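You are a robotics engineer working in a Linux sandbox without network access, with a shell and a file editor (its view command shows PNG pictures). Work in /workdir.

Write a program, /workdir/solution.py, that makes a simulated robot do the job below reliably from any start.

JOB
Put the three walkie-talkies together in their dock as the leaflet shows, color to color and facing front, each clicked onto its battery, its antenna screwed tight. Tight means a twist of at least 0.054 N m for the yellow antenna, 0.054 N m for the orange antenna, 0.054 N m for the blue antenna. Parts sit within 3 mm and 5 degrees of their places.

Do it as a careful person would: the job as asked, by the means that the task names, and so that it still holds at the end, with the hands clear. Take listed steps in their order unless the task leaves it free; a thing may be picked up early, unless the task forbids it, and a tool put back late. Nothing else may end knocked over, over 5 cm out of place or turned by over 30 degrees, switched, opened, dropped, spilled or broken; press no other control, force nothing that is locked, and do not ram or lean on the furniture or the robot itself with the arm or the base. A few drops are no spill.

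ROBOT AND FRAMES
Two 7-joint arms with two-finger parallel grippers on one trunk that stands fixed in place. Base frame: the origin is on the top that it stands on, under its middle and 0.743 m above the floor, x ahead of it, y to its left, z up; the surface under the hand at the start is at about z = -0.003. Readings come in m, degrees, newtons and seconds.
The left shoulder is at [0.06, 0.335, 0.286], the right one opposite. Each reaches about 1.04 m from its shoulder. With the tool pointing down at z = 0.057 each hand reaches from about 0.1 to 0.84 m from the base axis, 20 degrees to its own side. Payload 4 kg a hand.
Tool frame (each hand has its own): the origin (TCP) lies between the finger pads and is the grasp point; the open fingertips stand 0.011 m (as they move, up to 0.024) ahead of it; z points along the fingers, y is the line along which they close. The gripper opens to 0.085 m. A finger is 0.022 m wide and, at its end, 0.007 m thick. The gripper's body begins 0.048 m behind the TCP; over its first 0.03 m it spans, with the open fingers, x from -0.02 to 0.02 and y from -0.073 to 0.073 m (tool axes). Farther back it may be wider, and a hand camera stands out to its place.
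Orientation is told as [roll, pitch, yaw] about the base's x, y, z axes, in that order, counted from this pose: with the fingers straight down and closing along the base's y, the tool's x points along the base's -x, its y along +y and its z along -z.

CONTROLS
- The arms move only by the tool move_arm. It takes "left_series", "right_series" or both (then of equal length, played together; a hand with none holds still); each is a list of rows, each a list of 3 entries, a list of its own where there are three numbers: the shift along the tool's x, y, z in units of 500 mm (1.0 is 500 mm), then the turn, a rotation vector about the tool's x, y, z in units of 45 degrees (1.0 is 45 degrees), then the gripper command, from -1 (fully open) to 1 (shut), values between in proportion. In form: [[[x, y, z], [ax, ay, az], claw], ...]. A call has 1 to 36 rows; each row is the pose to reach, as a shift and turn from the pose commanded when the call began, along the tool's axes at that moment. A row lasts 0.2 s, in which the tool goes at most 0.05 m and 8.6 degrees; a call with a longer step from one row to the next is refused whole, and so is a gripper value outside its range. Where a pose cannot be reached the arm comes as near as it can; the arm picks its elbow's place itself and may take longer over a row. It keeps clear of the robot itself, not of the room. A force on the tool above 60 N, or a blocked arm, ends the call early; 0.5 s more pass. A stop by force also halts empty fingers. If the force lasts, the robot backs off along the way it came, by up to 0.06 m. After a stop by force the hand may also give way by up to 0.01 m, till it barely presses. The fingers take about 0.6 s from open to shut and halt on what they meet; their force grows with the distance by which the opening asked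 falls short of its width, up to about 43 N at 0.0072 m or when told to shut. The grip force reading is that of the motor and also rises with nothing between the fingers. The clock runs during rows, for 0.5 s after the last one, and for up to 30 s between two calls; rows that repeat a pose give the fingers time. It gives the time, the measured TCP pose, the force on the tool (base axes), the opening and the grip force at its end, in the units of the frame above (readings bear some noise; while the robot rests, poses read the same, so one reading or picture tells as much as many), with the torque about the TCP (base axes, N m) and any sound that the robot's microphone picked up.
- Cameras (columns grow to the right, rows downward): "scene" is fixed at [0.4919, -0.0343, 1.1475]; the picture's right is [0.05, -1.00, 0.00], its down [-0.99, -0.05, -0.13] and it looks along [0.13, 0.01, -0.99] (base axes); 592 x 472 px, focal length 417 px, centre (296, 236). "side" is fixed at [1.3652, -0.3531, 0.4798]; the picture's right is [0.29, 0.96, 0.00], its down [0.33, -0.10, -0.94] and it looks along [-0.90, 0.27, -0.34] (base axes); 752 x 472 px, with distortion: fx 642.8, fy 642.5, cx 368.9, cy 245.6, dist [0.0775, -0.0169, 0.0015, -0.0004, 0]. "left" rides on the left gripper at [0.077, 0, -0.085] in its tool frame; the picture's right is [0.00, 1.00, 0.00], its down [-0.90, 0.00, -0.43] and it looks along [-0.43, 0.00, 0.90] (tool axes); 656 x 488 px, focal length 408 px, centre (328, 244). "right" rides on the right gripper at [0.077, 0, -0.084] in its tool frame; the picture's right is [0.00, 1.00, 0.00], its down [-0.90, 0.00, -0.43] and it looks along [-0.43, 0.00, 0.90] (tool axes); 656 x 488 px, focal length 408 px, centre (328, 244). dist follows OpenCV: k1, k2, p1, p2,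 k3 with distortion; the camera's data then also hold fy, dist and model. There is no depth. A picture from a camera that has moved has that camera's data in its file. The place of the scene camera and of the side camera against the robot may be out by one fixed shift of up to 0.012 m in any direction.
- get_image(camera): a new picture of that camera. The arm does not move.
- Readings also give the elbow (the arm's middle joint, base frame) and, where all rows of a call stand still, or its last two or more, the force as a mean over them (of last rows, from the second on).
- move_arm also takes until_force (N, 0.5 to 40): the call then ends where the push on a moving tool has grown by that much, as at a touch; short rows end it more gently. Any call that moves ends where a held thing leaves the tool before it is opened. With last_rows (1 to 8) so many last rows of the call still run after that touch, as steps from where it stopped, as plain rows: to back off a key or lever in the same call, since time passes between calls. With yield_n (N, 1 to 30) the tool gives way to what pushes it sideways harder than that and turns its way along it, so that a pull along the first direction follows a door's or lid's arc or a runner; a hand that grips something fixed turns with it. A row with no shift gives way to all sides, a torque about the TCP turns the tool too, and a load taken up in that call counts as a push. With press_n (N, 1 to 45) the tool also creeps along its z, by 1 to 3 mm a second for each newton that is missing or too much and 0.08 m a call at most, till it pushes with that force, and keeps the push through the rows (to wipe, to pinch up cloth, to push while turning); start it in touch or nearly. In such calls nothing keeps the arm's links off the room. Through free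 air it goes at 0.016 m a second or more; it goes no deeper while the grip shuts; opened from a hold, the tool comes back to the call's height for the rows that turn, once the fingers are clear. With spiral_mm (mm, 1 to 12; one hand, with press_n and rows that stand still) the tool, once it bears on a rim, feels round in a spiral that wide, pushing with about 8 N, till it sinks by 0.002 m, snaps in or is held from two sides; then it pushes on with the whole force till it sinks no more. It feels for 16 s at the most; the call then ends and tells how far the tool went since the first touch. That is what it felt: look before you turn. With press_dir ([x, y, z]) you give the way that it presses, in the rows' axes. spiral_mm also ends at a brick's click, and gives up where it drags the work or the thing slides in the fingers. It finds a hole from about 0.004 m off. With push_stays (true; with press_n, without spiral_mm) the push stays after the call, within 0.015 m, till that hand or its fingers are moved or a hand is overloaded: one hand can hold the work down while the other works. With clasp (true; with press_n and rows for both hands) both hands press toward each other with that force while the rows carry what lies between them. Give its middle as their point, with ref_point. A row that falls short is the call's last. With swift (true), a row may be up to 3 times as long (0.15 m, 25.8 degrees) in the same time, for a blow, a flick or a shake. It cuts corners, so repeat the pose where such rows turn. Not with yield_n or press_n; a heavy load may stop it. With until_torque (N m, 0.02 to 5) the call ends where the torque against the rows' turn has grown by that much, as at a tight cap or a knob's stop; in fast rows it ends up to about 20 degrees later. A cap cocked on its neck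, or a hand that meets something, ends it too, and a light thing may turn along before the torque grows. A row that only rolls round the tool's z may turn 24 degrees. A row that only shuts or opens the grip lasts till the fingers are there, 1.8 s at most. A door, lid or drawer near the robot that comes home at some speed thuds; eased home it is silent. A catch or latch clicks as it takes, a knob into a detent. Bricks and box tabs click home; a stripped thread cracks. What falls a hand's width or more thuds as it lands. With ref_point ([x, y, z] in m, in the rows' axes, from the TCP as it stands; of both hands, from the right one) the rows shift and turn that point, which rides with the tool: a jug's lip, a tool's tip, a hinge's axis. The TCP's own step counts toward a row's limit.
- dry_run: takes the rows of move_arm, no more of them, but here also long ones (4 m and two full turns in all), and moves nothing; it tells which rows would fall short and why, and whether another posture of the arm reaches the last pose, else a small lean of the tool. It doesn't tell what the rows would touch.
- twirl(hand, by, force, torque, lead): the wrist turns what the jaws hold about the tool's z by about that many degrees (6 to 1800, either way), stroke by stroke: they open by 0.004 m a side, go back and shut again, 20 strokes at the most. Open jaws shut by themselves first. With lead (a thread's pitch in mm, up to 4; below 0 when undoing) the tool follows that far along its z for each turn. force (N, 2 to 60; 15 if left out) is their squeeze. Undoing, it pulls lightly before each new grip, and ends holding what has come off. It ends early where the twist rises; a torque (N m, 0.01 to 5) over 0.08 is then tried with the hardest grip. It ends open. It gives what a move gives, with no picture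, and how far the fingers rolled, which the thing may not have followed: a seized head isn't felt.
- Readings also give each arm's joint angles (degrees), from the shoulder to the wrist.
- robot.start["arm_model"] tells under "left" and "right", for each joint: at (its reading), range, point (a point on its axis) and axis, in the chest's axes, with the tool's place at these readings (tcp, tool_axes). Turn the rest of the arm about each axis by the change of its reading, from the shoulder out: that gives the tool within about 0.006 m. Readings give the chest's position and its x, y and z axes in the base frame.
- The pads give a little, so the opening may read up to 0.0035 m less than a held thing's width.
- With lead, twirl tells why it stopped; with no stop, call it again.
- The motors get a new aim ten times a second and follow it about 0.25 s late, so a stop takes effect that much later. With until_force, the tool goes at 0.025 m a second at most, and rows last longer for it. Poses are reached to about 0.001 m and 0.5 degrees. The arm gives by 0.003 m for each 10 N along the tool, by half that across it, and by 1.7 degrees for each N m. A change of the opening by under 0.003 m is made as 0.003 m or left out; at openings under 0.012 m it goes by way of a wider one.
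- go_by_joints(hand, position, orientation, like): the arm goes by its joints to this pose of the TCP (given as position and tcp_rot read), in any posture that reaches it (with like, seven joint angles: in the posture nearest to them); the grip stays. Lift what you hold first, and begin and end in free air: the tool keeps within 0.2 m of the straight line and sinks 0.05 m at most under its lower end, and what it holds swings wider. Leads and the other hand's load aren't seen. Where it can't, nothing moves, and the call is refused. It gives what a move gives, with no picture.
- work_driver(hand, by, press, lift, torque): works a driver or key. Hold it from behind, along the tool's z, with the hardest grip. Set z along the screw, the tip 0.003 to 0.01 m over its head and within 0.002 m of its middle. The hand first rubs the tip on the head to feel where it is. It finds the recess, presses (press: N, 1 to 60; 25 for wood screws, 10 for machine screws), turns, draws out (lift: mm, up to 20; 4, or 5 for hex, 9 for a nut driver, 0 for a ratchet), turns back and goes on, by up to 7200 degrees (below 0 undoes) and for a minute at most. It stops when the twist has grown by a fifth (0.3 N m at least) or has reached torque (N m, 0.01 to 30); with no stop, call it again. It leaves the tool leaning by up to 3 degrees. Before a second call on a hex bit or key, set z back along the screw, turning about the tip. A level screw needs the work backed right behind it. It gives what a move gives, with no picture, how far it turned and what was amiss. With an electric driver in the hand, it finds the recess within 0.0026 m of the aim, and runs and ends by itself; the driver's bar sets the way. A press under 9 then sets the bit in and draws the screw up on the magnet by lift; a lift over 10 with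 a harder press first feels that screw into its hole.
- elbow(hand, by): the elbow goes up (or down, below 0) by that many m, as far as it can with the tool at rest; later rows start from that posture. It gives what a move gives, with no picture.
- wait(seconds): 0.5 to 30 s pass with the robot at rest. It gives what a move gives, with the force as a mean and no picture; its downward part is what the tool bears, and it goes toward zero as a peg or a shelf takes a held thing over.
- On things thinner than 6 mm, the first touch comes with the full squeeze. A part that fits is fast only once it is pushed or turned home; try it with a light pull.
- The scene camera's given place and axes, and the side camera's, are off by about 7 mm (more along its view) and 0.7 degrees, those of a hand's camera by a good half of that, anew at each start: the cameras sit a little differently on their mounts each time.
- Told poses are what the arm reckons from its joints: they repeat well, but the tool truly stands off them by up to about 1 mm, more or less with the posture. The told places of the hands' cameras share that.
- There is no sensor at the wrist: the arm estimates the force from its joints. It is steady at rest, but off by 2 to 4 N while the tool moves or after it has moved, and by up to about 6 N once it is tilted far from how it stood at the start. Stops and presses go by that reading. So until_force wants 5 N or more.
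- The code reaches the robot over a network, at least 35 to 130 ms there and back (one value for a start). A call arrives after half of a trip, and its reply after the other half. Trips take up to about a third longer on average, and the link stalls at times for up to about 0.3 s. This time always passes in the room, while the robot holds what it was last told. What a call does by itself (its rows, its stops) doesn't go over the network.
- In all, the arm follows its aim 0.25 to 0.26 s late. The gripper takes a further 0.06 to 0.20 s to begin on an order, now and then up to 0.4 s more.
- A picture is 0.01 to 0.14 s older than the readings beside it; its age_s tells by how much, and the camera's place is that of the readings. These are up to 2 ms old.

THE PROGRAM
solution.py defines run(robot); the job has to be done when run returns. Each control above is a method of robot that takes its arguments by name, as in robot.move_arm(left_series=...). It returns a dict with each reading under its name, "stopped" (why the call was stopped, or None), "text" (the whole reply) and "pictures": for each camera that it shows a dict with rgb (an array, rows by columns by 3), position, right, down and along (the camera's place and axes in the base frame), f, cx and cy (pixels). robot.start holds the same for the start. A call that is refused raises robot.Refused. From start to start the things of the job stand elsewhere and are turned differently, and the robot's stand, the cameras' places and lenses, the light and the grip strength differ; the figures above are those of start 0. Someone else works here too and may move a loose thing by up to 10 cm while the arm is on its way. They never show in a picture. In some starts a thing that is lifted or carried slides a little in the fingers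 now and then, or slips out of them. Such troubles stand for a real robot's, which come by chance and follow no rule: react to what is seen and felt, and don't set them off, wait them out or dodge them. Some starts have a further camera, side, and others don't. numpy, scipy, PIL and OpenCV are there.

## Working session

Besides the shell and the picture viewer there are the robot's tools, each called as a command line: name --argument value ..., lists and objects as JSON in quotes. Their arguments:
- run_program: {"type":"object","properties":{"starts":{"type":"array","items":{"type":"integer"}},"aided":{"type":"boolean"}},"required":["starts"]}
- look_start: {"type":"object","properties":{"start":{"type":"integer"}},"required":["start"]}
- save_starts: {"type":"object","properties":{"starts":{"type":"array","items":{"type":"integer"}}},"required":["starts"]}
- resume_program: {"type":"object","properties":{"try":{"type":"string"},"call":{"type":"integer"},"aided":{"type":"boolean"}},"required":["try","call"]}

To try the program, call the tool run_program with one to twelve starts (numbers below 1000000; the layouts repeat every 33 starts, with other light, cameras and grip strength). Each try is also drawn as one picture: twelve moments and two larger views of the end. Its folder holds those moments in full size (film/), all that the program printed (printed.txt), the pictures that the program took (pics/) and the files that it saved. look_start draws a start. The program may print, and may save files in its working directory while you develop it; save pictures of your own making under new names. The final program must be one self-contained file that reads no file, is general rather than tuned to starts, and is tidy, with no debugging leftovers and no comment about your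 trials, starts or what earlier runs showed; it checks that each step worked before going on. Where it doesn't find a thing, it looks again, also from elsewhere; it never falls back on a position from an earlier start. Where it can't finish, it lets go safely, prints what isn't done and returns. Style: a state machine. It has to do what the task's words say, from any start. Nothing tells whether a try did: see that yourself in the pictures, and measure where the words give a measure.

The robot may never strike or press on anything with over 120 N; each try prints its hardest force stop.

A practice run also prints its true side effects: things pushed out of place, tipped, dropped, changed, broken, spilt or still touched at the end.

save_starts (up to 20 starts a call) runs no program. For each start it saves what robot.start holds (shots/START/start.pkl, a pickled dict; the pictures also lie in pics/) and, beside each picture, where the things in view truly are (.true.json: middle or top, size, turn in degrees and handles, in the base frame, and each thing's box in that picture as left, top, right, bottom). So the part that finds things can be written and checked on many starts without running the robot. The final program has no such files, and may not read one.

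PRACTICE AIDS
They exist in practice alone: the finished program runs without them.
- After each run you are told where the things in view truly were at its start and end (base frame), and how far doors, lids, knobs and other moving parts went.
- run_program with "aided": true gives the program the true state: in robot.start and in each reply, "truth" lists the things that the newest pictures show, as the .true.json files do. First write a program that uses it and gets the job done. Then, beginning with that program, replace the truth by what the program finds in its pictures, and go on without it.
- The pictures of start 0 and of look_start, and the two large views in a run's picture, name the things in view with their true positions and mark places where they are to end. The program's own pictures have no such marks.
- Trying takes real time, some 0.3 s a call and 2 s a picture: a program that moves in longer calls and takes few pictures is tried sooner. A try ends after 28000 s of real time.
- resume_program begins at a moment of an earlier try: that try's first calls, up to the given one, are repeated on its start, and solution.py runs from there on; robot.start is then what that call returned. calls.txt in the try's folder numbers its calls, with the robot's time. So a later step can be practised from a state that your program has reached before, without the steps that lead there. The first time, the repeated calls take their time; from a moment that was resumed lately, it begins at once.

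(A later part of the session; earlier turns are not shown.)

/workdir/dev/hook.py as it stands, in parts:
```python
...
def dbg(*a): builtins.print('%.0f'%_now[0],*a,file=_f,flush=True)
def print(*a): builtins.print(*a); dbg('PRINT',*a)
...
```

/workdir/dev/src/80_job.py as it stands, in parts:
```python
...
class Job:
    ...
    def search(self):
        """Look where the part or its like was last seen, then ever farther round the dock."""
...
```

```bash
cd /workdir && cat dev/src/20_vision.py dev/hook.py dev/off.py dev/ed.py dev/c
```

```text
# ---------------------------------------------------------------- pictures

HUES = {"yellow": (49, 14), "orange": (18, 12), "blue": (218, 20)}
FINGERS = 255


def camera_pose(picture):
    axes = np.column_stack([picture["right"], picture["down"], picture["along"]])
    return shift(picture["position"]) @ turn(Rotation.from_matrix(axes).as_rotvec())


def fill(canvas, outline, value):
    cv2.fillConvexPoly(canvas, np.round(outline * 8).astype(np.int32), value, shift=3)


def sample(image, pixels, how=cv2.INTER_LINEAR):
    pixels = np.asarray(pixels, np.float32)
    return cv2.remap(image, pixels[..., 0], pixels[..., 1], how, borderMode=cv2.BORDER_REPLICATE)


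class View:
    """One picture, white-balanced, with maps of where the three colours and dark things are."""

    def __init__(self, picture, arm=None):
        self.arm, self.told = arm, camera_pose(picture)
        self.focal, self.centre = picture["f"], np.array([picture["cx"], picture["cy"]]) - 0.5
        rgb = np.asarray(picture["rgb"])
        if "dist" in picture:
            lens = np.array([[self.focal, 0, picture["cx"]], [0, self.focal, picture["cy"]], Z])
            rgb = cv2.undistort(rgb, lens, np.asarray(picture["dist"], float))
        self.size = np.array(rgb.shape[1::-1])
        self.grey = cv2.cvtColor(rgb, cv2.COLOR_RGB2GRAY)
        self.rgb = cv2.GaussianBlur(rgb.astype(np.float32) / 255, (0, 0), 0.8) + 0.002
        self.fingers = np.zeros(rgb.shape[:2], np.uint8)
        if arm:
            self.mask_fingers()
            self.rgb /= arm.white
        self.map_colours()

    @property
    def pose(self):
        return self.told @ self.arm.lens_error if self.arm else self.told

    def project(self, points, pose=None):
        pose = self.pose if pose is None else pose
        local = (points - pose[:3, 3]) @ pose[:3, :3]
        return self.centre + self.focal * local[..., :2] / np.maximum(local[..., 2:], 0.01)

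    def rays(self, pixels):
        flat = (np.asarray(pixels) - self.centre) / self.focal
        return unit(np.insert(flat, 2, 1.0, axis=-1)) @ self.pose[:3, :3].T

    def on_level(self, pixels, height):
        rays, eye = self.rays(pixels), self.pose[:3, 3]
        return eye + rays * (height - eye[2]) / np.minimum(rays[..., 2:], -0.05)

    def shows(self, pixels, margin=2):
        inside = ((pixels > margin) & (pixels < self.size - 1 - margin)).all(-1)
        column, row = np.moveaxis(np.clip(pixels, 0, self.size - 1).round().astype(int), -1, 0)
        return inside & (self.fingers[row, column] == 0)

    def mask_fingers(self):
        tip, pad = fingertip_lead(self.arm.opening), self.arm.opening / 2
        sections = [(0.011, pad, pad + 0.007, tip), (0.011, pad, pad + 0.014, tip - 0.013),
                    (0.011, pad, pad + 0.016, tip - 0.038), (0.016, pad, pad + 0.031, tip - 0.041),
                    (0.02, pad - 0.002, pad + 0.032, tip - 0.055), (0.02, 0.006, pad / 3 + 0.06, -0.075)]
        for side in (-1, 1):
            for pair in zip(sections, sections[1:]):
                corners = np.array([(x, side * y, z) for half, inner, outer, z in pair
                                    for x in (-half, half) for y in (inner, outer)])
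                pixels = self.project(apply(self.arm.pose, corners))
                fill(self.fingers, cv2.convexHull(np.float32(pixels)), FINGERS)
        self.fingers = cv2.dilate(self.fingers, np.ones((9, 9), np.uint8))

    def map_colours(self):
        hue, purity, self.light = cv2.split(cv2.cvtColor(self.rgb, cv2.COLOR_RGB2HSV))
        lit = ramp(self.light, 0.08, 0.16)
        wooden = ((hue < 65) & (purity > 0.2) & (purity < 0.66) & (self.light > 0.3)
                  & (self.fingers == 0))[::3, ::3]
        unlike_top = 1.0
        if wooden.mean() > 0.08:
            top_hue, top_purity = np.median(hue[::3, ::3][wooden]), np.median(purity[::3, ::3][wooden])
            unlike_top = ramp(np.hypot((hue - top_hue) / 70, np.maximum(purity - top_purity, 0)), 0.1, 0.22)
        shade = self.light / np.percentile(self.light[::4, ::4], 85)
        purity_under_glare = purity + 0.12 * ramp(shade, 0.85, 1.05)
        self.paint = {}
        for colour, (middle, half) in HUES.items():
            off = np.abs((hue - middle + 180) % 360 - 180)
            strong = (ramp(purity_under_glare, 0.3, 0.5) if colour == "blue"
                      else ramp(purity_under_glare, 0.35, 0.6) * unlike_top)
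            self.paint[colour] = np.float32(ramp(off, half + 4, half) * strong * lit)
        plain = 1 - np.maximum.reduce(list(self.paint.values()))
        self.paint["dark"] = np.float32(ramp(shade, 0.52, 0.38) * plain)
        self.paint["grey"] = np.float32(ramp(shade, 0.7, 0.55) * plain)


Outline = namedtuple("Outline", "thing finish corners pixels")


def draw(view, things):
    """The outlines of the things' pieces, far to near, and a picture of their numbers (from 1)."""
    camera, outlines = view.pose, []
    eye = camera[:3, 3]
    for thing in sorted(things, key=lambda t: (t.kind in KINDS, -np.linalg.norm(t.middle - eye))):
        if (thing.middle - eye) @ camera[:3, 2] < 0.04:
            continue
        local_eye = between(thing.pose, camera)[:3, 3]
        body, *fittings = thing.pieces
        sides = [(local_eye - piece.corners[0]) @ piece.facing > 0 for piece in fittings]
        for piece in ([p for p, near in zip(fittings, sides) if not near and len(p.corners) > 4]
                      + [body] + [p for p, near in zip(fittings, sides) if near]):
            corners = np.maximum(piece.corners, [-1, -1, thing.sunk_to - thing.pose[2, 3]])
            pixels = view.project(apply(thing.pose, corners), camera)
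            hull = cv2.convexHull(np.float32(pixels), returnPoints=False)[:, 0]
            finish = thing.colour if piece.finish == "paint" else piece.finish
            outlines.append(Outline(thing, finish, corners[hull], pixels[hull]))
    numbers = np.zeros_like(view.fingers)
    for number, outline in enumerate(outlines, 1):
        fill(numbers, outline.pixels, number)
    return outlines, numbers | view.fingers


Edges = namedtuple("Edges", "points normals targets weights")


def edge_points(view, thing, others):
    """Points along the thing's visible edges, with their outward normals and both finishes."""
    outlines, numbers = draw(view, [thing, *others])
    finishes = np.full(256, "none", dtype="<U6")
    finishes[1:len(outlines) + 1] = [outline.finish for outline in outlines]
    found = []
    for number, outline in enumerate(outlines, 1):
        if outline.thing is not thing:
            continue
        sides = np.roll(outline.pixels, -1, 0) - outline.pixels
        lengths = np.linalg.norm(sides, axis=1)
        ends = np.cumsum(lengths)
        along = np.arange(0.01, ends[-1], max(4.0, ends[-1] / 200))
        side = np.searchsorted(ends, along)
        share = (1 - (ends[side] - along) / lengths[side])[:, None]
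        points = outline.corners[side] * (1 - share) + np.roll(outline.corners, -1, 0)[side] * share
        found.append((points, unit(sides[side, ::-1] * [1, -1]), np.full(len(side), number)))
    if not found:
        return np.zeros((0, 3)), np.zeros((0, 2)), finishes[:0], finishes[:0]
    points, normals, own = map(np.concatenate, zip(*found))
    pixels = view.project(apply(thing.pose, points))
    inner, outer = sample(numbers, [pixels - 2 * normals, pixels + 2.5 * normals], cv2.INTER_NEAREST)
    keep = view.shows(pixels, 4) & (inner == own) & (outer != FINGERS) & (
        (finishes[outer] != finishes[own]) | (outer == 0))
    return points[keep], normals[keep], finishes[own[keep]], finishes[outer[keep]]


def match_edges(view, thing, others, reach):
    """Where each edge point is found in the picture, within `reach` pixels along its normal."""
    points, normals, inner, outer = edge_points(view, thing, others)
    if len(points) < 6:
        return Edges(points[:0], normals[:0], np.zeros(0), np.zeros(0))
    pixels = view.project(apply(thing.pose, points))
    offsets = np.arange(-reach - 3, reach + 4)
    probes = pixels[:, None] + normals[:, None] * offsets[:, None]
    rgb, light = sample(view.rgb, probes), sample(view.light, probes)
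    step = np.linalg.norm(rgb[:, 3:-1] - rgb[:, 1:-3], axis=-1)
    fitting = ramp(light[:, 4:] / light[:, :-4], 1.0, 1.4)
    for colour in set(COLOURS) & (set(inner) | set(outer)):
        paint = sample(view.paint[colour], probes) * np.sqrt(light / light.max(1, keepdims=True))
        fall = paint[:, :-4] - paint[:, 4:]
        fitting[outer == colour] = ramp(-fall[outer == colour], -0.05, 0.4)
        fitting[inner == colour] = ramp(fall[inner == colour], -0.05, 0.4)
    peaks = (step[:, 1:-1] >= step[:, :-2]) & (step[:, 1:-1] > step[:, 2:])
    strength = (step / (step + 0.06) * fitting * view.shows(probes[:, 2:-2]))[:, 1:-1] * peaks
    offsets, rows = offsets[3:-3], np.arange(len(points))

    expected = np.zeros(len(points))
    if reach > 6:
        shifts = np.array(list(itertools.product(offsets[::2], repeat=2)))
        moved = shifts[np.hypot(*shifts.T) <= reach] @ normals.T
        support = cv2.dilate(np.float32(strength), np.ones((1, 5), np.uint8))
        votes = support[rows, moved.round().astype(int) + reach] * (1 - 0.2 * np.abs(moved) / reach)
        expected = moved[votes.sum(1).argmax()]
    best = np.argmax(strength / (1 + ((offsets - expected[:, None]) / 4) ** 2), axis=1)
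    before, at, after = (step[rows, best + i] for i in range(3))
    fine = np.clip(0.5 * (after - before) / np.maximum(2 * at - before - after, 1e-6), -0.5, 0.5)
    return Edges(points, normals, dot(normals, pixels) + offsets[best] + fine, strength[rows, best])


def refine(thing, views, others, leeway, reaches=(10, 4, 3), axes=None, lens_leeway=None):
    """Move the thing until its edges meet those in the views.

    `leeway` tells how far its middle may shift along, and it may turn about, the given axes (the
    base's if None). With `lens_leeway` the mounting error of the views' camera is fitted too.
    """
    pivot = np.eye(4) if axes is None else axes.copy()
    pivot[:3, 3] = thing.middle
    rest = between(pivot, thing.pose)
    scale = np.r_[leeway, np.zeros(6) if lens_leeway is None else lens_leeway]
    free, state = np.flatnonzero(scale), np.zeros(12)
    if lens_leeway is not None:
        state[6:] = step_of(views[0].arm.lens_error) / scale[6:]

    def errors(state):
        step = state * scale
        pose = pivot @ nudge(step[:6]) @ rest
        cameras = [view.pose if lens_leeway is None else view.told @ nudge(step[6:]) for view in views]
        return np.concatenate([dot(e.normals, view.project(apply(pose, e.points), camera)) - e.targets
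                               for view, camera, e in zip(views, cameras, edges)])

    for reach in reaches:
        edges = [match_edges(view, thing, others, reach) for view in views]
        trust = np.concatenate([e.weights for e in edges])
        if len(trust) == 0:
            return
        for tolerance in (reach / 2, reach / 4, 1.0):
            error = errors(state)
            slopes = np.array([errors(state + 0.01 * np.eye(12)[i]) - error for i in free]) / 0.01
            weighted = slopes * trust / (1 + (error / max(tolerance, 1.0)) ** 2) ** 2 / 4
            state[free] -= np.linalg.solve(weighted @ slopes.T + np.eye(len(free)),
                                           weighted @ error + state[free])
        thing.pose = pivot @ nudge((state * scale)[:6]) @ rest
        if lens_leeway is not None:
            views[0].arm.lens_error = nudge((state * scale)[6:])


def stencil(view, thing, others=()):
    """A picture of numbers and each number's finish; what is not of the thing is "hidden"."""
    outlines, numbers = draw(view, [thing, *others])
    finishes = np.full(256, "hidden", dtype="<U6")
    finishes[:len(outlines) + 1] = ["none"] + [o.finish if o.thing is thing else "hidden" for o in outlines]
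    return finishes, numbers


def share_in_view(view, thing, others):
    corners = apply(thing.pose, np.vstack([piece.corners for piece in thing.pieces]))
    pixels = view.project(np.maximum(corners, [-9, -9, thing.sunk_to]))
    finishes, numbers = stencil(view, thing, others)
    drawn = np.bincount(numbers.ravel(), minlength=256)[~np.isin(finishes, ("none", "hidden"))]
    return drawn.sum() / max(cv2.contourArea(cv2.convexHull(np.float32(pixels))), 1)


def agreement(view, thing, others):
    """The share of the thing's drawing that the picture bears out, less the stray paint round it."""
    finishes, numbers = stencil(view, thing, others)
    drawn = np.uint8(~np.isin(finishes, ("none", "hidden")))[numbers]
    if drawn.sum() < 30:
        return 0.0
    rim = int(np.sqrt(drawn.sum()) / 4) + 2
    left, top, width, height = cv2.boundingRect(drawn)
    window = np.s_[max(top - rim, 0):top + height + rim, max(left - rim, 0):left + width + rim]
    numbers, drawn = numbers[window], drawn[window]
    seen = {finish: image[window] for finish, image in view.paint.items()}
    paint = seen.get(thing.colour, 0 * seen["dark"])
    seen["print"], seen["brass"] = (1 - paint) * (0.6 + 0.4 * seen["dark"]), 1 - seen["dark"]
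    borne = sum(seen[finish][(finishes == finish)[numbers]].sum() for finish in set(finishes) & set(seen))
    around = cv2.dilate(drawn, np.ones((2 * rim + 1,) * 2, np.uint8)) & (numbers == 0)
    return float(borne / (drawn.sum() + (ramp(paint, 0.4, 1) * around).sum()))


def grade(view, thing, others):
    """How well the thing's edges and areas match the picture, from 0 to 1."""
    edges = match_edges(view, thing, others, 3)
    errors = dot(edges.normals, view.project(apply(thing.pose, edges.points))) - edges.targets
    tolerance = max(1.6, 0.0007 * view.focal / np.linalg.norm(thing.middle - view.pose[:3, 3]))
    met = np.sum((np.abs(errors) < tolerance) & (edges.weights > 0.2)) / max(len(errors), 1)
    return (met + 2 * agreement(view, thing, others)) / 3


# ---------------------------------------------------------------- DEV HOOK
import builtins, pickle, time, traceback
_f=open('dbg.txt','w'); _T={}; _now=[0]; _pic=[0]; _t0=time.time()
np.set_printoptions(precision=1,suppress=True,linewidth=200)
def dbg(*a): builtins.print('%.0f'%_now[0],*a,file=_f,flush=True)
def print(*a): builtins.print(*a); dbg('PRINT',*a)
def _true(key):
    return _T.get('walkie-talkie dock' if key[0]=='dock' else f"{key[1]} {'walkie-talkie' if key[0]=='radio' else key[0]}")
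def _err(th):
    t=_true(th.key)
    if not t: return ''
    h={'battery':.033,'radio':.046,'antenna':.0375,'dock':-.021}[th.kind]
    c=apply(th.pose,np.array([[0,0,h]]))[0]
    return 'err%s yaw %.0f tilt %.0f/%.0f'%((c-t['centre'])*1000,0 if th.kind=='antenna' else wrap(bearing(th.pose[:3,0])-t['yaw']*DEG)/DEG,np.arccos(np.clip(th.pose[2,2],-1,1))/DEG,t['tilt'])
class _Robot:
    def __init__(s,r): s.r=r; s.start=r.start; s.Refused=r.Refused; s.n=0
    def __getattr__(s,name):
        def call(**k):
            s.n+=1; o=getattr(s.r,name)(**k); _now[0]=o.get('time_s',_now[0])
            for t in o.get('truth') or []: _T[t['name']]=t
            if name=='get_image':
                _pic[0]=s.n
            elif name=='dry_run':
                if 'short' in o['text']: dbg('   dry',o['text'][:260])
            else:
                h=k.get('hand') or ('left' if 'left_series' in k else 'right')
                dbg('   .',s.n,name[:5],h[0],len(k.get(h+'_series',[])),np.array(o[h+'_position'])*1000,'j',np.round(o[h+'_joint angles']).astype(int),'F',o[h+'_contact_force'],'Mz',o[h+'_moment'][2],'op',o[h+'_opening'],o[h+'_grip_force'],'STOP '+o['stopped'][:70] if o['stopped'] else '','HEARD '+str(o['heard']) if o.get('heard') else '')
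            return o
        return call
def _wrap(owner,name,after):
    f=getattr(owner,name) if owner else globals()[name]
    def g(*a,**k):
        t=time.process_time(); r=f(*a,**k); after(r,time.process_time()-t,*a,**k); return r
    setattr(owner,name,g) if owner else globals().__setitem__(name,g)
def _state(name):
    f=getattr(Job,name)
    def g(j):
        _J[0]=j; dbg('==',name.upper(),*(j.key or ()))
        if name=='choose':
            r=[a.robot for a in j.hands.arms]
            for a in j.hands.arms: a.robot=None
            pickle.dump(_plain(j),open('state%03d.pkl'%r[0].n,'wb'))
            for a in j.hands.arms: a.robot=r[0]
        return f(j)
    setattr(Job,name,g)
def _th(t): return t and (t.kind,t.colour,t.pose,t.sunk_to,t.votes)
def _sc(s,bare=True): return dict(dock=_th(s.dock),leaflet=_th(s.leaflet),held=_th(s.held),in_hand=s.in_hand,loose=[_th(t) for t in s.loose.values()],seated=set(s.seated),fix=[(b.pose,b.half) for b in s.fixtures],bare=np.packbits(s.bare) if bare else None,tint=s.table_tint,headroom=s.headroom,holders={k:(b.pose,b.half) for k,b in s.holders.items()})
def _plain(j): return dict(scene=_sc(j.scene),arms=[dict(a.__dict__) for a in j.hands.arms],cal=[a.side for a in j.arms],active=j.hands.arm.side)
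for _s in State:
    if _s is not State.DONE: _state(_s.name.lower())
def _photo(v,dt,h,camera=None):
    if not camera: pickle.dump(dict(scene=_sc(h.scene,False),arm={k:x for k,x in h.arm.__dict__.items() if k!='robot'},truth=dict(_T)),open('view%03d.pkl'%_pic[0],'wb'))
_wrap(Hands,'photo',_photo)
_notice=Scene.notice
def _n(s,v,expected=None):
    before=dict(s.loose); d0=s.dock; ih=s.in_hand; t=time.process_time()
    if s.held: prior=_err(s.held)
    try: _notice(s,v,expected)
    finally:
        o=s.things(s.dock.key)
        dbg(' pic',_pic[0],'%.1fs'%(time.process_time()-t),'dock %s sh %.2f g %.2f'%(s.dock is not d0,share_in_view(v,s.dock,o),grade(v,s.dock,o)),_err(s.dock))
        if s.held: dbg('  held g %.2f'%grade(v,s.held,s.things(s.held.key)),'moved',step_of(between(ih,s.in_hand))*[1e3,1e3,1e3,57,57,57],_err(s.held),'prior',prior)
        for k in before:
            if k not in s.loose: dbg('  LOST',*k,'%.2f'%grade(v,before[k],s.things(k)),_err(before[k]))
        for k,p in s.loose.items():
            if before.get(k) is not p or k==expected: dbg('  NEW' if before.get(k) is not p else '  exp',p,'g %.2f m %.0f'%(grade(v,p,s.things(k)),(p.votes[0]-p.votes[1:].max())*1e6),_err(p))
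Scene.notice=_n
_wrap(None,'plan',lambda h,dt,s,arms,p,*a: dbg(' plan %.1fs'%dt,p,h and ('%.2f'%h.cost,h.arm.side,h.grasp.name[:2],h.stop is not None and (h.stop[:3,3]*1000,round(h.stop[2,2])))))
_wrap(None,'calibrate_camera',lambda r,dt,a,V,d: dbg(' calib',a.side,len(V),step_of(a.lens_error)*[1e3,1e3,1e3,57,57,57],[round(grade(v,d,[]),2).item() for v in V],_err(d)))
_wrap(None,'spot_leaflet',lambda r,dt,P,l: dbg(' leaflet',len(P),r[0] and r[0].pose[:3,3]*1000,r[1]))
_wrap(None,'spot_dock',lambda r,dt,v: dbg(' spot_dock',_pic[0],'%.2f'%r[0],r[1].pose[:2,3]*1000))
_wrap(Scene,'accept_dock',lambda r,dt,s,v,d: dbg(' accept',r,'%.2f'%grade(v,d,s.things(d.key)),_err(d)))
_wrap(Scene,'is_seated',lambda r,dt,s,v,k: dbg(' is_seated',*k,r,'sh %.2f g %.2f'%(share_in_view(v,s.in_seat(k),s.things(k)),grade(v,s.in_seat(k),s.things(k))),_err(s.in_seat(k))))
_wrap(Hands,'lower_onto',lambda r,dt,*a: dbg(' proud %.1f'%(r*1000)))
_J=[None]
_wrap(Hands,'stroke',lambda r,dt,h,s,a,q: dbg(' stroke %.0f twist %.2f'%(a/DEG,r),*[(t['centre'][2],t['yaw'],t['tilt']) for t in (_true(_J[0].key),_true(('radio',_J[0].key[1]))) if t]))
_wrap(Hands,'travel',lambda r,dt,h,a,g: r or dbg(' NO TRAVEL',a.side,g[:3,3]*1000,np.array(a.posture(g))*[1e3,57.3,57.3,57.3,57.3,57.3],'%.1fs'%dt))
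def run(robot):
    try: Job(_Robot(robot)).run()
    except Exception: dbg(traceback.format_exc()); raise
    finally: builtins.print('sim %.0f real %.0f cpu %.0f'%(_now[0],time.time()-_t0,time.process_time()))
# offline helpers: from off import *
import sys,glob,types; sys.path.insert(0,'/workdir/dev')
src=''.join(open(f).read() for f in sorted(glob.glob('/workdir/dev/src/*.py')))
import tempfile; _d=tempfile.mkdtemp(); open(_d+'/sol_off.py','w').write(src); sys.path.insert(0,_d)
import sol_off as S
from sol_off import *
from data import *; from mont import mont
np.set_printoptions(precision=2,suppress=True,linewidth=170)
def views_of(L,A=None):
    A=A or {s:types.SimpleNamespace(lens_error=np.eye(4),white=np.ones(3,np.float32),side=s,calibrated=False) for s in('left','right')}
    for l in L:
        a=A.get(l['cam'])
        if a: a.pose=l['tool']; a.opening=l['opening']; a.lens_error=l.get('lens',a.lens_error)
        l['v']=View(l['pic'],a)
    return A
def true_thing(T,name):
    t=T[name]; P=shift(t['centre'])@turn(Z*t['yaw']*DEG)
    if 'dock' in name: return Thing('dock',None,P@shift(Z*.021))
    col,k=name.split(); k='radio' if k.startswith('walk') else k
    if t['tilt']>45: P=P@turn(X*np.pi/2)
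    th=Thing(k,col,P@shift(-Z*t['size'][2]/2))
    if k=='antenna' and th.pose[2,3]<0.02 and t['tilt']<10: th.sunk_to=th.pose[2,3]+0.012
    return th
NAMES=[f'{c} {k}' for k in('battery','walkie-talkie','antenna') for c in COLOURS]
def overlay(v,things,z=1,crop=None):
    im=np.uint8(np.clip(v.rgb*255,0,255)); im=cv2.resize(im,None,fx=z,fy=z,interpolation=cv2.INTER_CUBIC)
    c,_=cv2.findContours(v.fingers,cv2.RETR_LIST,cv2.CHAIN_APPROX_SIMPLE); cv2.drawContours(im,[k*z for k in c],-1,(255,0,255),1)
    for t in things:
        p,n,_,_=edge_points(v,t,[o for o in things if o is not t])
        for q in v.project(apply(t.pose,p)): cv2.circle(im,tuple(np.round((q+.5)*z-.5).astype(int).tolist()),1,(0,255,0),-1)
    if crop is not None:
        c=((v.project(crop[0])+.5)*z).astype(int); r=crop[1]*z; im=cv2.getRectSubPix(im,(2*r,2*r),(float(c[0]),float(c[1])))
    return im
def calib(L,A):
    out={}
    for s in A:
        V=[l for l in L if l['cam']==s and l['tag']=='cal']
        if len(V)<3: continue
        d=true_thing(V[0]['T'],'walkie-talkie dock'); p0=d.pose.copy()
        q=refine(d,[l['v'] for l in V],[],[.01,.01,.01,0,0,.05],(16,8,4,3),lens_leeway=[.003,.003,.004,.006,.006,.006])
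        out[s]=(d,np.mean([grade(l['v'],d,[]) for l in V]),step_of(between(p0,d.pose)))
    return out
def prepared(r):
    """log with calibrated, white-balanced views"""
    L=load(r); A=views_of(L); C=calib(L,A)
    for s in C:
        l=[l for l in L if l['cam']==s and l['tag']=='cal'][0]; f,n=stencil(l['v'],C[s][0]); w=np.median(l['v'].rgb[(f=='grey')[n]],0)*[1.03,1,.97]; A[s].white=np.float32(w/w.mean())
    views_of(L,A); return L,A,C
def perr(p,t):
    if p is None: return 'none'
    d=(p.middle-t.middle)*1000
    a=np.arccos(np.clip(p.pose[:3,2]@t.pose[:3,2],-1,1)) if p.kind=='antenna' else gap(p.pose,t.pose)[1]
    return '%.1f,%.1f,%.0f'%(np.hypot(*d[:2]),d[2],a/DEG)+('XXX' if np.linalg.norm(d)>8 or a>.2 else '')

def true_leaflet(T):
    t=T['walkie-talkie leaflet']; return Thing('leaflet',None,shift(t['centre'])@turn(Z*t['yaw']*DEG)@shift([0,-.1,-.1325]))

# ---- replay of views saved by the hook
import json,os,pickle
def _thing(t):
    if not t: return None
    th=Thing(*t[:4]); th.votes=t[4]; return th
def _arm(d):
    a=Arm.__new__(Arm); a.__dict__.update(d); return a
def _scene(d,arms):
    s=Scene(arms); s.dock,s.leaflet,s.held=_thing(d['dock']),_thing(d['leaflet']),_thing(d['held']); s.in_hand=d['in_hand']
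    s.loose={t.key:t for t in map(_thing,d['loose'])}; s.seated=d['seated']; s.table_tint=d['tint']; s.headroom=d.get('headroom',0.112)
    s.fixtures=[Block(p,-h,h) for p,h in d['fix']]
    s.holders={k:Block(p,-h,h) for k,(p,h) in d.get('holders',{}).items()}
    if d['bare'] is not None: s.bare=np.unpackbits(d['bare'])[:MAP_CELLS**2].reshape(MAP_CELLS,-1)>0
    return s
def rundir(r): return r if os.path.isdir(r) else sorted(glob.glob('/workdir/runs/'+r))[-1]
def picfile(r,n):
    r=rundir(r); calls=[int(l.split()[0]) for l in open(r+'/calls.txt') if 'get_image' in l]
    files=[f for f in sorted(glob.glob(r+'/pics/*.png'),key=lambda f:int(os.path.basename(f).split('_')[0])) if not os.path.basename(f).startswith('000')]
    return files[calls.index(n)]
def replay(r,n):
    """scene (before the photo was noticed), view, truth"""
    r=rundir(r); d=pickle.load(open(r+'/view%03d.pkl'%n,'rb')); f=picfile(r,n)
    pic=json.load(open(f[:-3]+'json')); pic['rgb']=cv2.imread(f)[...,::-1].copy()
    a=_arm(d['arm']); return _scene(d['scene'],[a]),View(pic,a),d.get('truth')
def views_in(r): return [int(os.path.basename(f)[4:-4]) for f in sorted(glob.glob(rundir(r)+'/view*.pkl'))]
def state(r,n):
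    d=pickle.load(open(rundir(r)+'/state%03d.pkl'%n,'rb')); arms=[_arm(a) for a in d['arms']]
    return _scene(d['scene'],arms),arms
def show(ims,cols=2,name='m'):
    h=max(i.shape[0] for i in ims); w=max(i.shape[1] for i in ims); ims=[np.pad(i,((0,h-i.shape[0]),(0,w-i.shape[1]),(0,0))) for i in ims]
    while len(ims)%cols: ims.append(ims[0]*0)
    cv2.imwrite('/workdir/dev/%s.png'%name,np.vstack([np.hstack(ims[i:i+cols]) for i in range(0,len(ims),cols)])[...,::-1])
def with_inland(s):
    top = cv2.morphologyEx(np.uint8(s.bare), cv2.MORPH_OPEN, np.ones((9, 9), np.uint8)); cv2.fillConvexPoly(top, cv2.convexHull(cv2.findNonZero(top)), 1)
    s.inland = cv2.distanceTransform(top, cv2.DIST_L2, 5) * CELL; s.fence=s.fixtures[3:]; return s
def states_in(r): return [int(os.path.basename(f)[5:-4]) for f in sorted(glob.glob(rundir(r)+'/state*.pkl'))]
def fake_hands(s,arms):
    """Hands whose arms just go where they are told; h.ways collects the ways"""
    h=Hands.__new__(Hands); h.arms,h.arm,h.scene,h.ways=arms,arms[0],s,[]
    for a in arms:
        def follow(c,a=a,**k):
            h.ways.append(np.array([a.pose,*c])); a.pose=c[-1]; p=a.posture(a.pose); a.joints=np.array([p.heading,0,0,0,0,0,a.roll_sign*p.roll]); return True
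        a.follow=follow; a.can_follow=lambda w:True; a.raise_elbow=a.unwind=lambda:None
    return h
import glob
def sub(f,a,b):
    p=glob.glob('/workdir/dev/src/'+f+'*')[0] if f!='hook' else '/workdir/dev/hook.py'; s=open(p).read(); assert s.count(a)==1,(f,a,s.count(a)); open(p,'w').write(s.replace(a,b))
def block(f,a,z,b):
    """replace from a up to (not including) z"""
    p=glob.glob('/workdir/dev/src/'+f+'*')[0] if f!='hook' else '/workdir/dev/hook.py'; s=open(p).read(); assert s.count(a)==1,(f,a,s.count(a)); i=s.index(a); j=s.index(z,i+len(a)) if z else len(s); open(p,'w').write(s[:i]+b+s[j:])
#!/bin/bash
sed 's/row [0-9, ]*(/(/; s/hand would fall short//; s/(1 is at the shoulder)//; s/another posture of the arm reaches the last pose/alt/; s/  */ /g' | cut -c1-${1:-180}
```

```bash
cd /workdir && cat > /tmp/st.py <<'E'
import glob,re,numpy as np
L=[];mx=[]
for f in sorted(glob.glob('runs/0[12]*/dbg.txt')):
    if int(f[5:8])<17: continue
    seq=[]
    def flush():
        if len(seq)>=7:
            cum=np.cumsum([a for a,t in seq]); lo=[t for (a,t),c in zip(seq,cum) if c<1075]
            if len(lo)>=5:
                m=np.convolve(lo,np.ones(5)/5,'valid'); mx.append((m.max(),f[5:18])); L.extend(lo)
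        seq.clear()
    for l in open(f):
        m=re.search(r'stroke (\d+) twist (\S+)',l)
        if m: seq.append((int(m[1]),float(m[2])))
        elif '==' in l: flush()
print(len(L),np.mean(L),np.std(L),np.sort(L)[-10:]); print(sorted(mx)[-6:])
E
python3 /tmp/st.py; grep -n "stroke\|HEARD\|== " runs/020_start22/dbg.txt | sed -n '/SCREW/,$p' | head -60 | dev/c 170
```

```text
434 -0.0066359447004608295 0.05339808931976452 [0.12 0.12 0.14 0.15 0.15 0.15 0.17 0.2  0.21 0.25]
[(np.float64(0.03), '020_start28/d'), (np.float64(0.038000000000000006), '020_start17/d'), (np.float64(0.04000000000000001), '019_start17/d'), (np.float64(0.044000000000000004), '020_start6/db'), (np.float64(0.04400000000000001), '019_start14/d'), (np.float64(0.047999999999999994), '020_start23/d')]
309:362 == SCREW antenna blue
314:368 stroke 140 twist 0.00 (0.188, 18.0, 0) (0.111, 137.0, 0)
319:379 stroke 140 twist 0.00 (0.187, -122.0, 0) (0.111, 137.0, 0)
324:391 stroke 140 twist -0.09 (0.187, 98.0, 0) (0.111, 137.0, 0)
329:401 stroke 140 twist 0.00 (0.187, -42.0, 0) (0.111, 137.0, 0)
334:412 stroke 140 twist -0.11 (0.186, 179.0, 0) (0.111, 137.0, 0)
339:423 stroke 140 twist 0.14 (0.186, 39.0, 0) (0.111, 137.0, 0)
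344:433 stroke 140 twist -0.12 (0.185, -102.0, 0) (0.111, 137.0, 0)
349:443 stroke 140 twist 0.08 (0.185, 158.0, 0) (0.111, 137.0, 0)
354:451 stroke 52 twist 0.06 (0.185, 159.0, 0) (0.111, 138.0, 0)
359:458 stroke 43 twist 0.02 (0.185, 159.0, 0) (0.111, 138.0, 0)
364:466 stroke 34 twist 0.27 (0.185, 158.0, 0) (0.111, 137.0, 0)
369:471 stroke 25 twist 0.00 (0.185, 158.0, 0) (0.111, 137.0, 0)
372:478 . 310 move_ r 17 [366.7 2.6 189.7] j [ 53 26 9 96 -4 59 -66] F [-0.9, -1.0, 0.3] Mz 0.05 op 0.0089 0.1 STOP stopped in (right hand): the held thing left the tool;
374:478 == RECOVER antenna blue
376:480 == CHOOSE antenna blue
377:480 == SCREW antenna blue
383:486 == RECOVER antenna blue
384:486 == CHOOSE antenna blue
385:486 == SEARCH antenna blue
425:584 == CHOOSE antenna blue
428:584 == PICK antenna orange
436:598 == INSERT antenna orange
447:609 == SCREW antenna orange
452:616 stroke 140 twist 0.01 (0.188, 99.0, 0) (0.111, 137.0, 0)
457:626 stroke 140 twist 0.01 (0.187, -42.0, 0) (0.111, 138.0, 0)
462:636 stroke 140 twist -0.02 (0.187, 178.0, 0) (0.111, 137.0, 0)
467:647 stroke 140 twist 0.00 (0.187, 38.0, 0) (0.111, 137.0, 0)
472:657 stroke 140 twist -0.01 (0.186, -102.0, 0) (0.111, 137.0, 0)
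477:668 stroke 140 twist 0.01 (0.186, 118.0, 0) (0.111, 137.0, 0)
482:677 stroke 140 twist 0.10 (0.185, -22.0, 0) (0.111, 138.0, 0)
487:688 stroke 140 twist 0.19 (0.185, -122.0, 0) (0.111, 137.0, 0)
492:696 stroke 52 twist 0.22 (0.185, -122.0, 0) (0.111, 138.0, 0)
497:701 stroke 43 twist 0.16 (0.185, -122.0, 0) (0.111, 137.0, 0)
502:707 stroke 34 twist -0.05 (0.185, -122.0, 0) (0.111, 137.0, 0)
507:712 stroke 25 twist 0.17 (0.185, -122.0, 0) (0.111, 138.0, 0)
509:712 == CHECK antenna orange
513:714 == CHOOSE antenna orange
515:714 == PICK antenna yellow
523:726 == INSERT antenna yellow
534:735 == SCREW antenna yellow
539:743 stroke 140 twist -0.03 (0.188, 68.0, 0) (0.111, 137.0, 0)
544:753 stroke 140 twist 0.00 (0.187, -72.0, 0) (0.111, 137.0, 0)
549:763 stroke 140 twist 0.03 (0.187, 148.0, 0) (0.111, 137.0, 0)
554:773 stroke 140 twist -0.01 (0.187, 8.0, 0) (0.111, 137.0, 0)
559:784 stroke 140 twist -0.12 (0.186, -132.0, 0) (0.111, 137.0, 0)
564:794 stroke 140 twist 0.01 (0.186, 87.0, 0) (0.111, 138.0, 0)
569:804 stroke 140 twist -0.01 (0.185, -53.0, 0) (0.111, 137.0, 0)
574:814 stroke 140 twist 0.13 (0.185, -152.0, 0) (0.111, 137.0, 0)
579:823 stroke 52 twist 0.08 (0.185, -152.0, 0) (0.111, 137.0, 0)
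584:829 stroke 43 twist -0.06 (0.185, -153.0, 0) (0.111, 137.0, 0)
589:834 stroke 34 twist 0.11 (0.185, -153.0, 0) (0.111, 137.0, 0)
594:839 stroke 25 twist 0.07 (0.185, -152.0, 0) (0.111, 137.0, 0)
599:847 stroke 140 twist 0.10 (0.185, -151.0, 0) (0.111, 138.0, 0)
602:857 . 505 move_ r 17 [ 498.6 -113.7 189.3] j [ 27 30 1 89 0 61 -69] F [-1.4, 0.0, 1.7] Mz 0.01 op 0.0127 12.8 HEARD pop
604:858 stroke 140 twist -0.12 (0.186, -152.0, 0) (0.113, 137.0, 0)
609:866 stroke 52 twist 0.11 (0.186, -153.0, 0) (0.113, 137.0, 0)
614:873 stroke 43 twist 0.14 (0.186, -152.0, 0) (0.113, 137.0, 0)
619:878 stroke 34 twist 0.06 (0.186, -153.0, 0) (0.113, 137.0, 0)
624:884 stroke 25 twist 0.12 (0.186, -153.0, 0) (0.113, 136.0, 0)
```

```bash
cd /workdir && grep -n "op 0.01[0-9]" runs/020_start23/dbg.txt | awk '{print $(NF-1),$NF}' | sort | uniq -c | sort -k2 | awk '$3>30' | head -30; ls runs/020_start23 | head -20; grep -n "j \[" runs/020_start23/dbg.txt | awk -F'j \\[' '{split($2,a," "); if (a[2]>70||a[2]<-70) print $0}' | dev/c 150 | head -30
```

```text
      1 0.0104 36.5
      1 0.0104 36.6
      3 0.0104 36.7
      3 0.0104 36.8
      8 0.0104 36.9
      2 0.0104 37.0
      1 0.0104 37.1
      1 0.0104 37.2
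      2 0.0104 37.3
      1 0.0104 37.4
      1 0.0104 37.6
      3 0.0144 36.6
      2 0.0144 36.7
      3 0.0144 36.8
      1 0.0144 36.9
      5 0.0144 37.0
      1 0.0144 37.1
      1 0.0144 37.4
      1 0.0144 37.8
      3 HEARD snap
     12 as muc
      2 as much
      1 the comma
calls.txt
dbg.txt
film
film.png
pics
printed.txt
solution.py
state063.pkl
state066.pkl
state069.pkl
state086.pkl
state104.pkl
state121.pkl
state130.pkl
state133.pkl
state164.pkl
state197.pkl
state225.pkl
state281.pkl
state346.pkl
248:290 . 199 move_ l 20 [378.4 263.2 59.7] j [-44 76 -53 90 10 77 124] F [1.5, 2.3, 1.0] Mz 0.2 op 0.0632 0.0 
251:291 . 201 move_ l 1 [377.8 260.7 59. ] j [-44 76 -53 91 11 76 124] F [2.9, 3.9, -1.1] Mz 0.09 op 0.0632 0.1 
252:294 . 202 move_ l 14 [340.2 218.1 26.1] j [-42 79 -52 99 12 65 122] F [2.8, 4.7, -0.6] Mz 0.26 op 0.0628 0.1 
253:296 . 203 move_ l 1 [340.3 218.2 26.2] j [-42 79 -52 99 12 65 122] F [2.7, 4.4, -0.5] Mz 0.25 op 0.054 36.7 
254:297 . 204 move_ l 3 [340.2 217.9 50.7] j [-43 76 -54 100 11 66 121] F [1.4, 4.1, -1.9] Mz 0.21 op 0.054 37.0 
540:671 . 413 move_ r 16 [543.5 -25.3 80.1] j [ 0 86 -51 34 0 100 116] F [0.3, -1.5, 2.7] Mz -0.2 op 0.0237 0.1 STOP stopped in (right hand): the arm 
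546:674 . 414 elbow r 0 [543.6 -25.2 80.3] j [ 6 80 -19 35 -28 103 127] F [0.5, -1.6, 3.1] Mz -0.05 op 0.0237 0.0 
547:676 . 416 move_ r 6 [543. -26.1 54.6] j [ 6 83 -18 34 -29 102 129] F [0.1, -2.4, 3.2] Mz -0.23 op 0.0237 0.0 
550:677 . 418 move_ r 1 [541.7 -23. 50.5] j [ 6 83 -18 34 -29 101 129] F [0.8, -2.4, 3.0] Mz 0.02 op 0.0237 0.1 
551:681 . 419 move_ r 14 [496.9 13.4 16.7] j [ 8 81 -19 48 -29 90 132] F [0.3, -2.7, 2.4] Mz -0.34 op 0.0237 0.0 
552:682 . 420 move_ r 1 [497.2 13.4 17.1] j [ 8 81 -19 48 -29 90 132] F [0.6, -2.7, 2.5] Mz -0.32 op 0.0144 37.0 
553:683 . 421 move_ r 3 [497.2 13.5 40.8] j [ 8 79 -19 49 -29 91 131] F [1.1, -2.0, 2.3] Mz -0.08 op 0.0144 36.7 
```

```bash
cd /workdir && cat > /tmp/pr.py <<'E'
import glob,re,numpy as np,collections,sys
lo=int(sys.argv[1]) if len(sys.argv)>1 else 19
for f in sorted(glob.glob('runs/0*/dbg.txt')):
    if int(f[5:8])<lo: continue
    D=collections.defaultdict(list); st=None
    for l in open(f):
        if '==' in l: st=l.split()[2:]
        m=re.search(r'proud (\S+)',l)
        if m and st[0]=='INSERT': D[st[1]].append(float(m[1]))
    print(f[5:-8],*[f'{k[0]}{v}' for k,v in D.items()])
E
python3 /tmp/pr.py; grep -n -A22 "INSERT antenna" runs/020_start6/dbg.txt | dev/c 190 | head -60
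```

```text
019_start0 b[1.8, -0.7, -0.5] r[1.3, 1.3, 1.7] a[2.3, 2.0, 2.5]
019_start10 b[0.3, 0.7, 0.8] r[2.0, 2.0, 2.6] a[3.6, 4.0, 3.7]
019_start11 b[0.7, 0.3, 0.4] r[1.9, 2.3, 2.4] a[4.9, 3.4, 3.5]
019_start14 b[0.5, 0.3, 1.0] r[2.9, 2.8, 1.8] a[3.4, 3.7, 3.6]
019_start17 b[-0.5, 0.9, 0.7] r[1.2, 1.8] a[2.7]
019_start18 b[3.5, 2.9, 29.0, 29.1, 28.8, 28.8, 29.0, 28.5, 29.1, 28.9, 29.0, 29.5, 29.8, 29.6, 29.4, 28.9, 29.0, 29.2, 28.8, 28.8, 1.3, -0.1] r[3.7, 3.2, 3.3] a[3.2, 3.1, 4.2]
019_start19 b[0.1, 1.0, 1.0] r[1.6, 2.1, 1.8] a[3.2]
019_start20 b[0.4, -0.3, -0.4] r[2.3, 1.7, 2.1] a[2.0, 2.8, 2.0]
019_start21 b[0.2, 0.1, 0.3] r[2.2]
019_start3 b[-0.7, -3.7, -0.7, -0.6] r[1.1, 1.0, 1.2] a[1.9, 1.6, 1.6]
019_start4 b[-1.5, -1.6, -0.6] r[0.9, 0.8, 1.4] a[1.7, 1.9, 1.0]
019_start8 b[-0.5, 0.6, -0.3] r[2.0, 2.0, 2.0] a[2.5, 2.9, 3.2]
020_start13 b[0.3, 0.7, 0.6] r[2.6, 1.8, 3.1] a[3.6, 3.5, 3.6]
020_start16 b[1.0, 0.2, 0.1] r[2.0, 2.4, 2.7] a[3.1, 3.2, 3.6]
020_start17 b[-0.9, -1.9, -0.9] r[0.7, 1.4, 2.6] a[2.3, 2.2, 2.2]
020_start19 b[-0.4, 0.5, 1.1] r[1.5, 1.8, 1.6] a[3.3, 3.5, 3.5]
020_start21 b[-0.7, -0.4, -0.9] r[1.8, 1.6, 1.7] a[3.0, 3.3, 3.1]
020_start22 b[1.3, -0.3, 0.3] r[2.6, 2.2, 2.6] a[3.5, 3.8, 3.0]
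020_start23 b[-0.4, -0.2, -0.1] r[1.2, 1.8, 1.6] a[15.4, 15.4, 17.7, 17.5, -5.8, -5.6, 2.8, 2.1, 2.9]
020_start26 b[0.2, -0.1, 0.7] r[3.0, 2.1, 3.7] a[8.6, 3.8, 3.9, 3.6]
020_start27 b[0.2, -0.1, 0.0] r[1.4, 2.1, 2.5] a[2.4, 2.6, 2.6]
020_start28 b[1.4, 1.7, 0.9] r[3.0, 2.8, 1.9] a[3.7, 4.4, 4.4]
020_start32 b[-0.3, 0.2, -0.1] r[2.6, 2.2] a[2.4, 3.2]
020_start6 b[2.3, 1.8, 1.7] r[3.5, 4.0] a[5.1, 4.7, 1.8]
342:420 == INSERT antenna yellow
343-423 . 238 move_ l 14 [178.3 186.3 246.7] j [ 45 -13 -4 129 -1 64 -62] F [0.4, 1.2, -2.5] Mz -0.07 op 0.0148 38.8 
344-423 pic 239 1.0s dock True sh 0.40 g 0.88 err[-3.9 -0. -1.2] yaw 1 tilt 0/0
345-423 held g 0.98 moved [ 0. 0. -0.2 -0. -0. -0. ] err[-1. 0.2 -2. ] yaw 0 tilt 0/1 prior err[-1. 0.2 -1.8] yaw 0 tilt 0/1
346-426 . 240 move_ l 4 [175.7 186.6 206.3] j [ 45 -10 -5 136 -1 54 -64] F [0.3, 1.9, 0.5] Mz 0.02 op 0.0148 39.3 
347-426 pic 241 0.7s dock True sh 0.37 g 0.87 err[-3.8 -0.3 -1.2] yaw 1 tilt 0/0
348-426 held g 0.99 moved [ 1. 0. 0.1 -0. -1.3 0. ] err[-1.5 0.6 -2.4] yaw 0 tilt 2/0 prior err[-1.6 0.5 -2.4] yaw 0 tilt 0/0
349-427 . 242 move_ l 1 [175.1 186.5 204.5] j [ 44 -9 -4 135 -2 54 -61] F [0.4, 0.8, 0.0] Mz 0.11 op 0.0148 38.3 
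350-429 . 243 move_ l 5 [176.3 186. 191.6] j [ 44 -7 -4 137 -2 50 -61] F [0.5, 0.7, -0.3] Mz -0.09 op 0.0148 38.7 STOP stopped in (left hand): the force on the tool changed by as much 
351-430 . 244 move_ l 3 [176.2 186.3 191.6] j [ 44 -7 -4 137 -2 50 -61] F [-1.9, -1.1, 1.5] Mz 0.01 op 0.0148 38.8 STOP stopped in (left hand): the force on the tool changed by as much 
352-430 proud 5.1
353-431 . 245 move_ l 2 [175.6 187.3 210.6] j [ 44 -10 -4 135 -2 55 -60] F [-0.7, 0.3, -1.7] Mz -0.01 op 0.0148 38.4 
354-432 . 246 move_ l 2 [175.1 185.9 206.5] j [ 44 -9 -4 135 -2 54 -61] F [1.7, -0.6, 0.9] Mz -0.02 op 0.0148 38.7 
355-432 pic 247 0.7s dock True sh 0.39 g 0.86 err[-3.8 0. -1.2] yaw 1 tilt 0/0
356-432 held g 0.91 moved [-0. -0. 0. 0. 0. 0.] err[-1.2 0.8 -2.1] yaw 0 tilt 0/2 prior err[-1.2 0.8 -2.2] yaw 0 tilt 0/2
357-434 . 248 move_ l 1 [175.8 187.1 204.6] j [ 44 -9 -4 136 -2 54 -60] F [-1.3, 1.3, 0.2] Mz -0.01 op 0.0148 38.6 
358-436 . 249 move_ l 5 [176. 186.7 191.2] j [ 44 -7 -4 137 -2 50 -60] F [1.1, 0.3, 0.1] Mz -0.04 op 0.0148 38.9 STOP stopped in (left hand): the force on the tool changed by as much 
359-436 proud 4.7
360-437 . 250 move_ l 1 [175.9 186.7 191.1] j [ 44 -7 -5 137 -2 51 -61] F [-0.3, -0.1, -0.1] Mz 0.06 op 0.0263 0.1 
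361-437 == SCREW antenna yellow
362-438 . 251 move_ l 1 [174.6 186.7 187.1] j [ 44 -7 -6 138 -1 49 -66] F [0.8, 0.4, -0.4] Mz 0.13 op 0.0263 0.1 HEARD thud
363-439 . 252 move_ l 1 [174.6 186.7 187. ] j [ 44 -7 -6 138 -1 49 -66] F [0.7, 0.2, -0.4] Mz 0.14 op 0.0086 0.1 
364-439 PRINT screw: the antenna is not between the fingers
--
393:467 == INSERT antenna orange
394-471 . 272 move_ l 18 [ 95.2 178.8 243.9] j [ 53 -9 -3 129 -10 72 -36] F [0.5, 0.3, -1.7] Mz 0.05 op 0.0148 39.5 
395-471 pic 273 1.1s dock True sh 0.24 g 0.82 err[ 2.5 1.4 -1.2] yaw 1 tilt 0/0
396-471 held g 0.98 moved [-0.3 -0.7 -0.4 -1.3 0.8 -0. ] err[-0.6 0.3 -2.5] yaw 0 tilt 1/0 prior err[-0.8 0.6 -2.1] yaw 0 tilt 0/0
397-474 . 274 move_ l 4 [ 99.3 181. 206.3] j [ 53 -6 -4 135 -10 62 -35] F [0.3, -1.4, 1.1] Mz 0.01 op 0.0148 38.7 
398-474 pic 275 1.4s dock True sh 0.25 g 0.88 err[ 0.2 1. -1.2] yaw 1 tilt 0/0
399-474 held g 0.94 moved [ 0.1 0.4 -0.3 0.4 -0.3 -0. ] err[-0.3 0.6 -2.6] yaw 0 tilt 1/2 prior err[-0.4 0.5 -2.3] yaw 0 tilt 0/2
400-476 . 276 move_ l 1 [ 96.9 179.9 204.5] j [ 53 -6 -4 135 -11 62 -35] F [2.7, -0.1, 1.4] Mz -0.01 op 0.0148 39.4 
401-478 . 277 move_ l 5 [ 96.6 180.6 188.4] j [ 53 -3 -4 137 -11 58 -34] F [0.7, -0.7, 1.6] Mz -0.09 op 0.0148 38.3 STOP stopped in (left hand): the force on the tool changed by as much 
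402-478 proud 1.8
403-479 . 278 move_ l 1 [ 96.6 180.6 188.3] j [ 53 -3 -4 137 -11 58 -34] F [0.9, -0.4, 0.9] Mz -0.08 op 0.0263 0.0 
404-479 == SCREW antenna orange
405-480 . 279 move_ l 2 [ 91.1 181.8 187. ] j [ 50 -13 -22 141 -6 51 -59] F [-2.9, -0.6, -1.3] Mz -0.04 op 0.0263 0.0 
406-481 . 280 move_ l 1 [ 91.2 181.8 187. ] j [ 50 -13 -22 141 -6 51 -59] F [-2.5, -0.8, -1.5] Mz 0.04 op 0.0144 31.5 
407-485 . 281 move_ l 17 [ 91. 181.7 186.6] j [ 80 -13 2 142 0 50 71] F [0.4, 0.3, -2.5] Mz 0.09 op 0.0144 31.3 
408-486 . 282 move_ l 1 [ 90.9 181.7 186.5] j [ 80 -13 2 142 0 50 71] F [0.1, 0.3, -2.4] Mz 0.09 op 0.0245 0.1 
409-486 stroke 140 twist 0.00 (0.187, -43.0, 0) (0.11, -177.0, 0)
410-491 . 283 move_ l 17 [ 91.4 182.5 186.2] j [ 49 -13 -22 142 -6 51 -58] F [-0.7, 0.1, -1.8] Mz -0.01 op 0.0245 0.1 
411-492 . 284 move_ l 1 [ 91.4 182.4 186.3] j [ 49 -13 -22 142 -6 51 -58] F [-0.8, 0.0, -1.7] Mz 0.01 op 0.0148 29.5 
412-496 . 285 move_ l 17 [ 91. 181.8 186.3] j [ 78 -12 1 142 0 50 71] F [1.8, 0.2, -0.9] Mz 0.04 op 0.0148 30.0 
413-497 . 286 move_ l 1 [ 90.9 181.4 187.2] j [ 78 -13 1 142 0 50 71] F [2.3, 1.0, -0.6] Mz -0.02 op 0.0245 0.0 
414-497 stroke 140 twist 0.06 (0.186, 177.0, 0) (0.11, -177.0, 0)
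415-501 . 287 move_ l 17 [ 91.5 182.4 186.1] j [ 50 -13 -22 142 -6 51 -59] F [0.5, -0.1, -1.1] Mz 0.12 op 0.0245 0.0 
```

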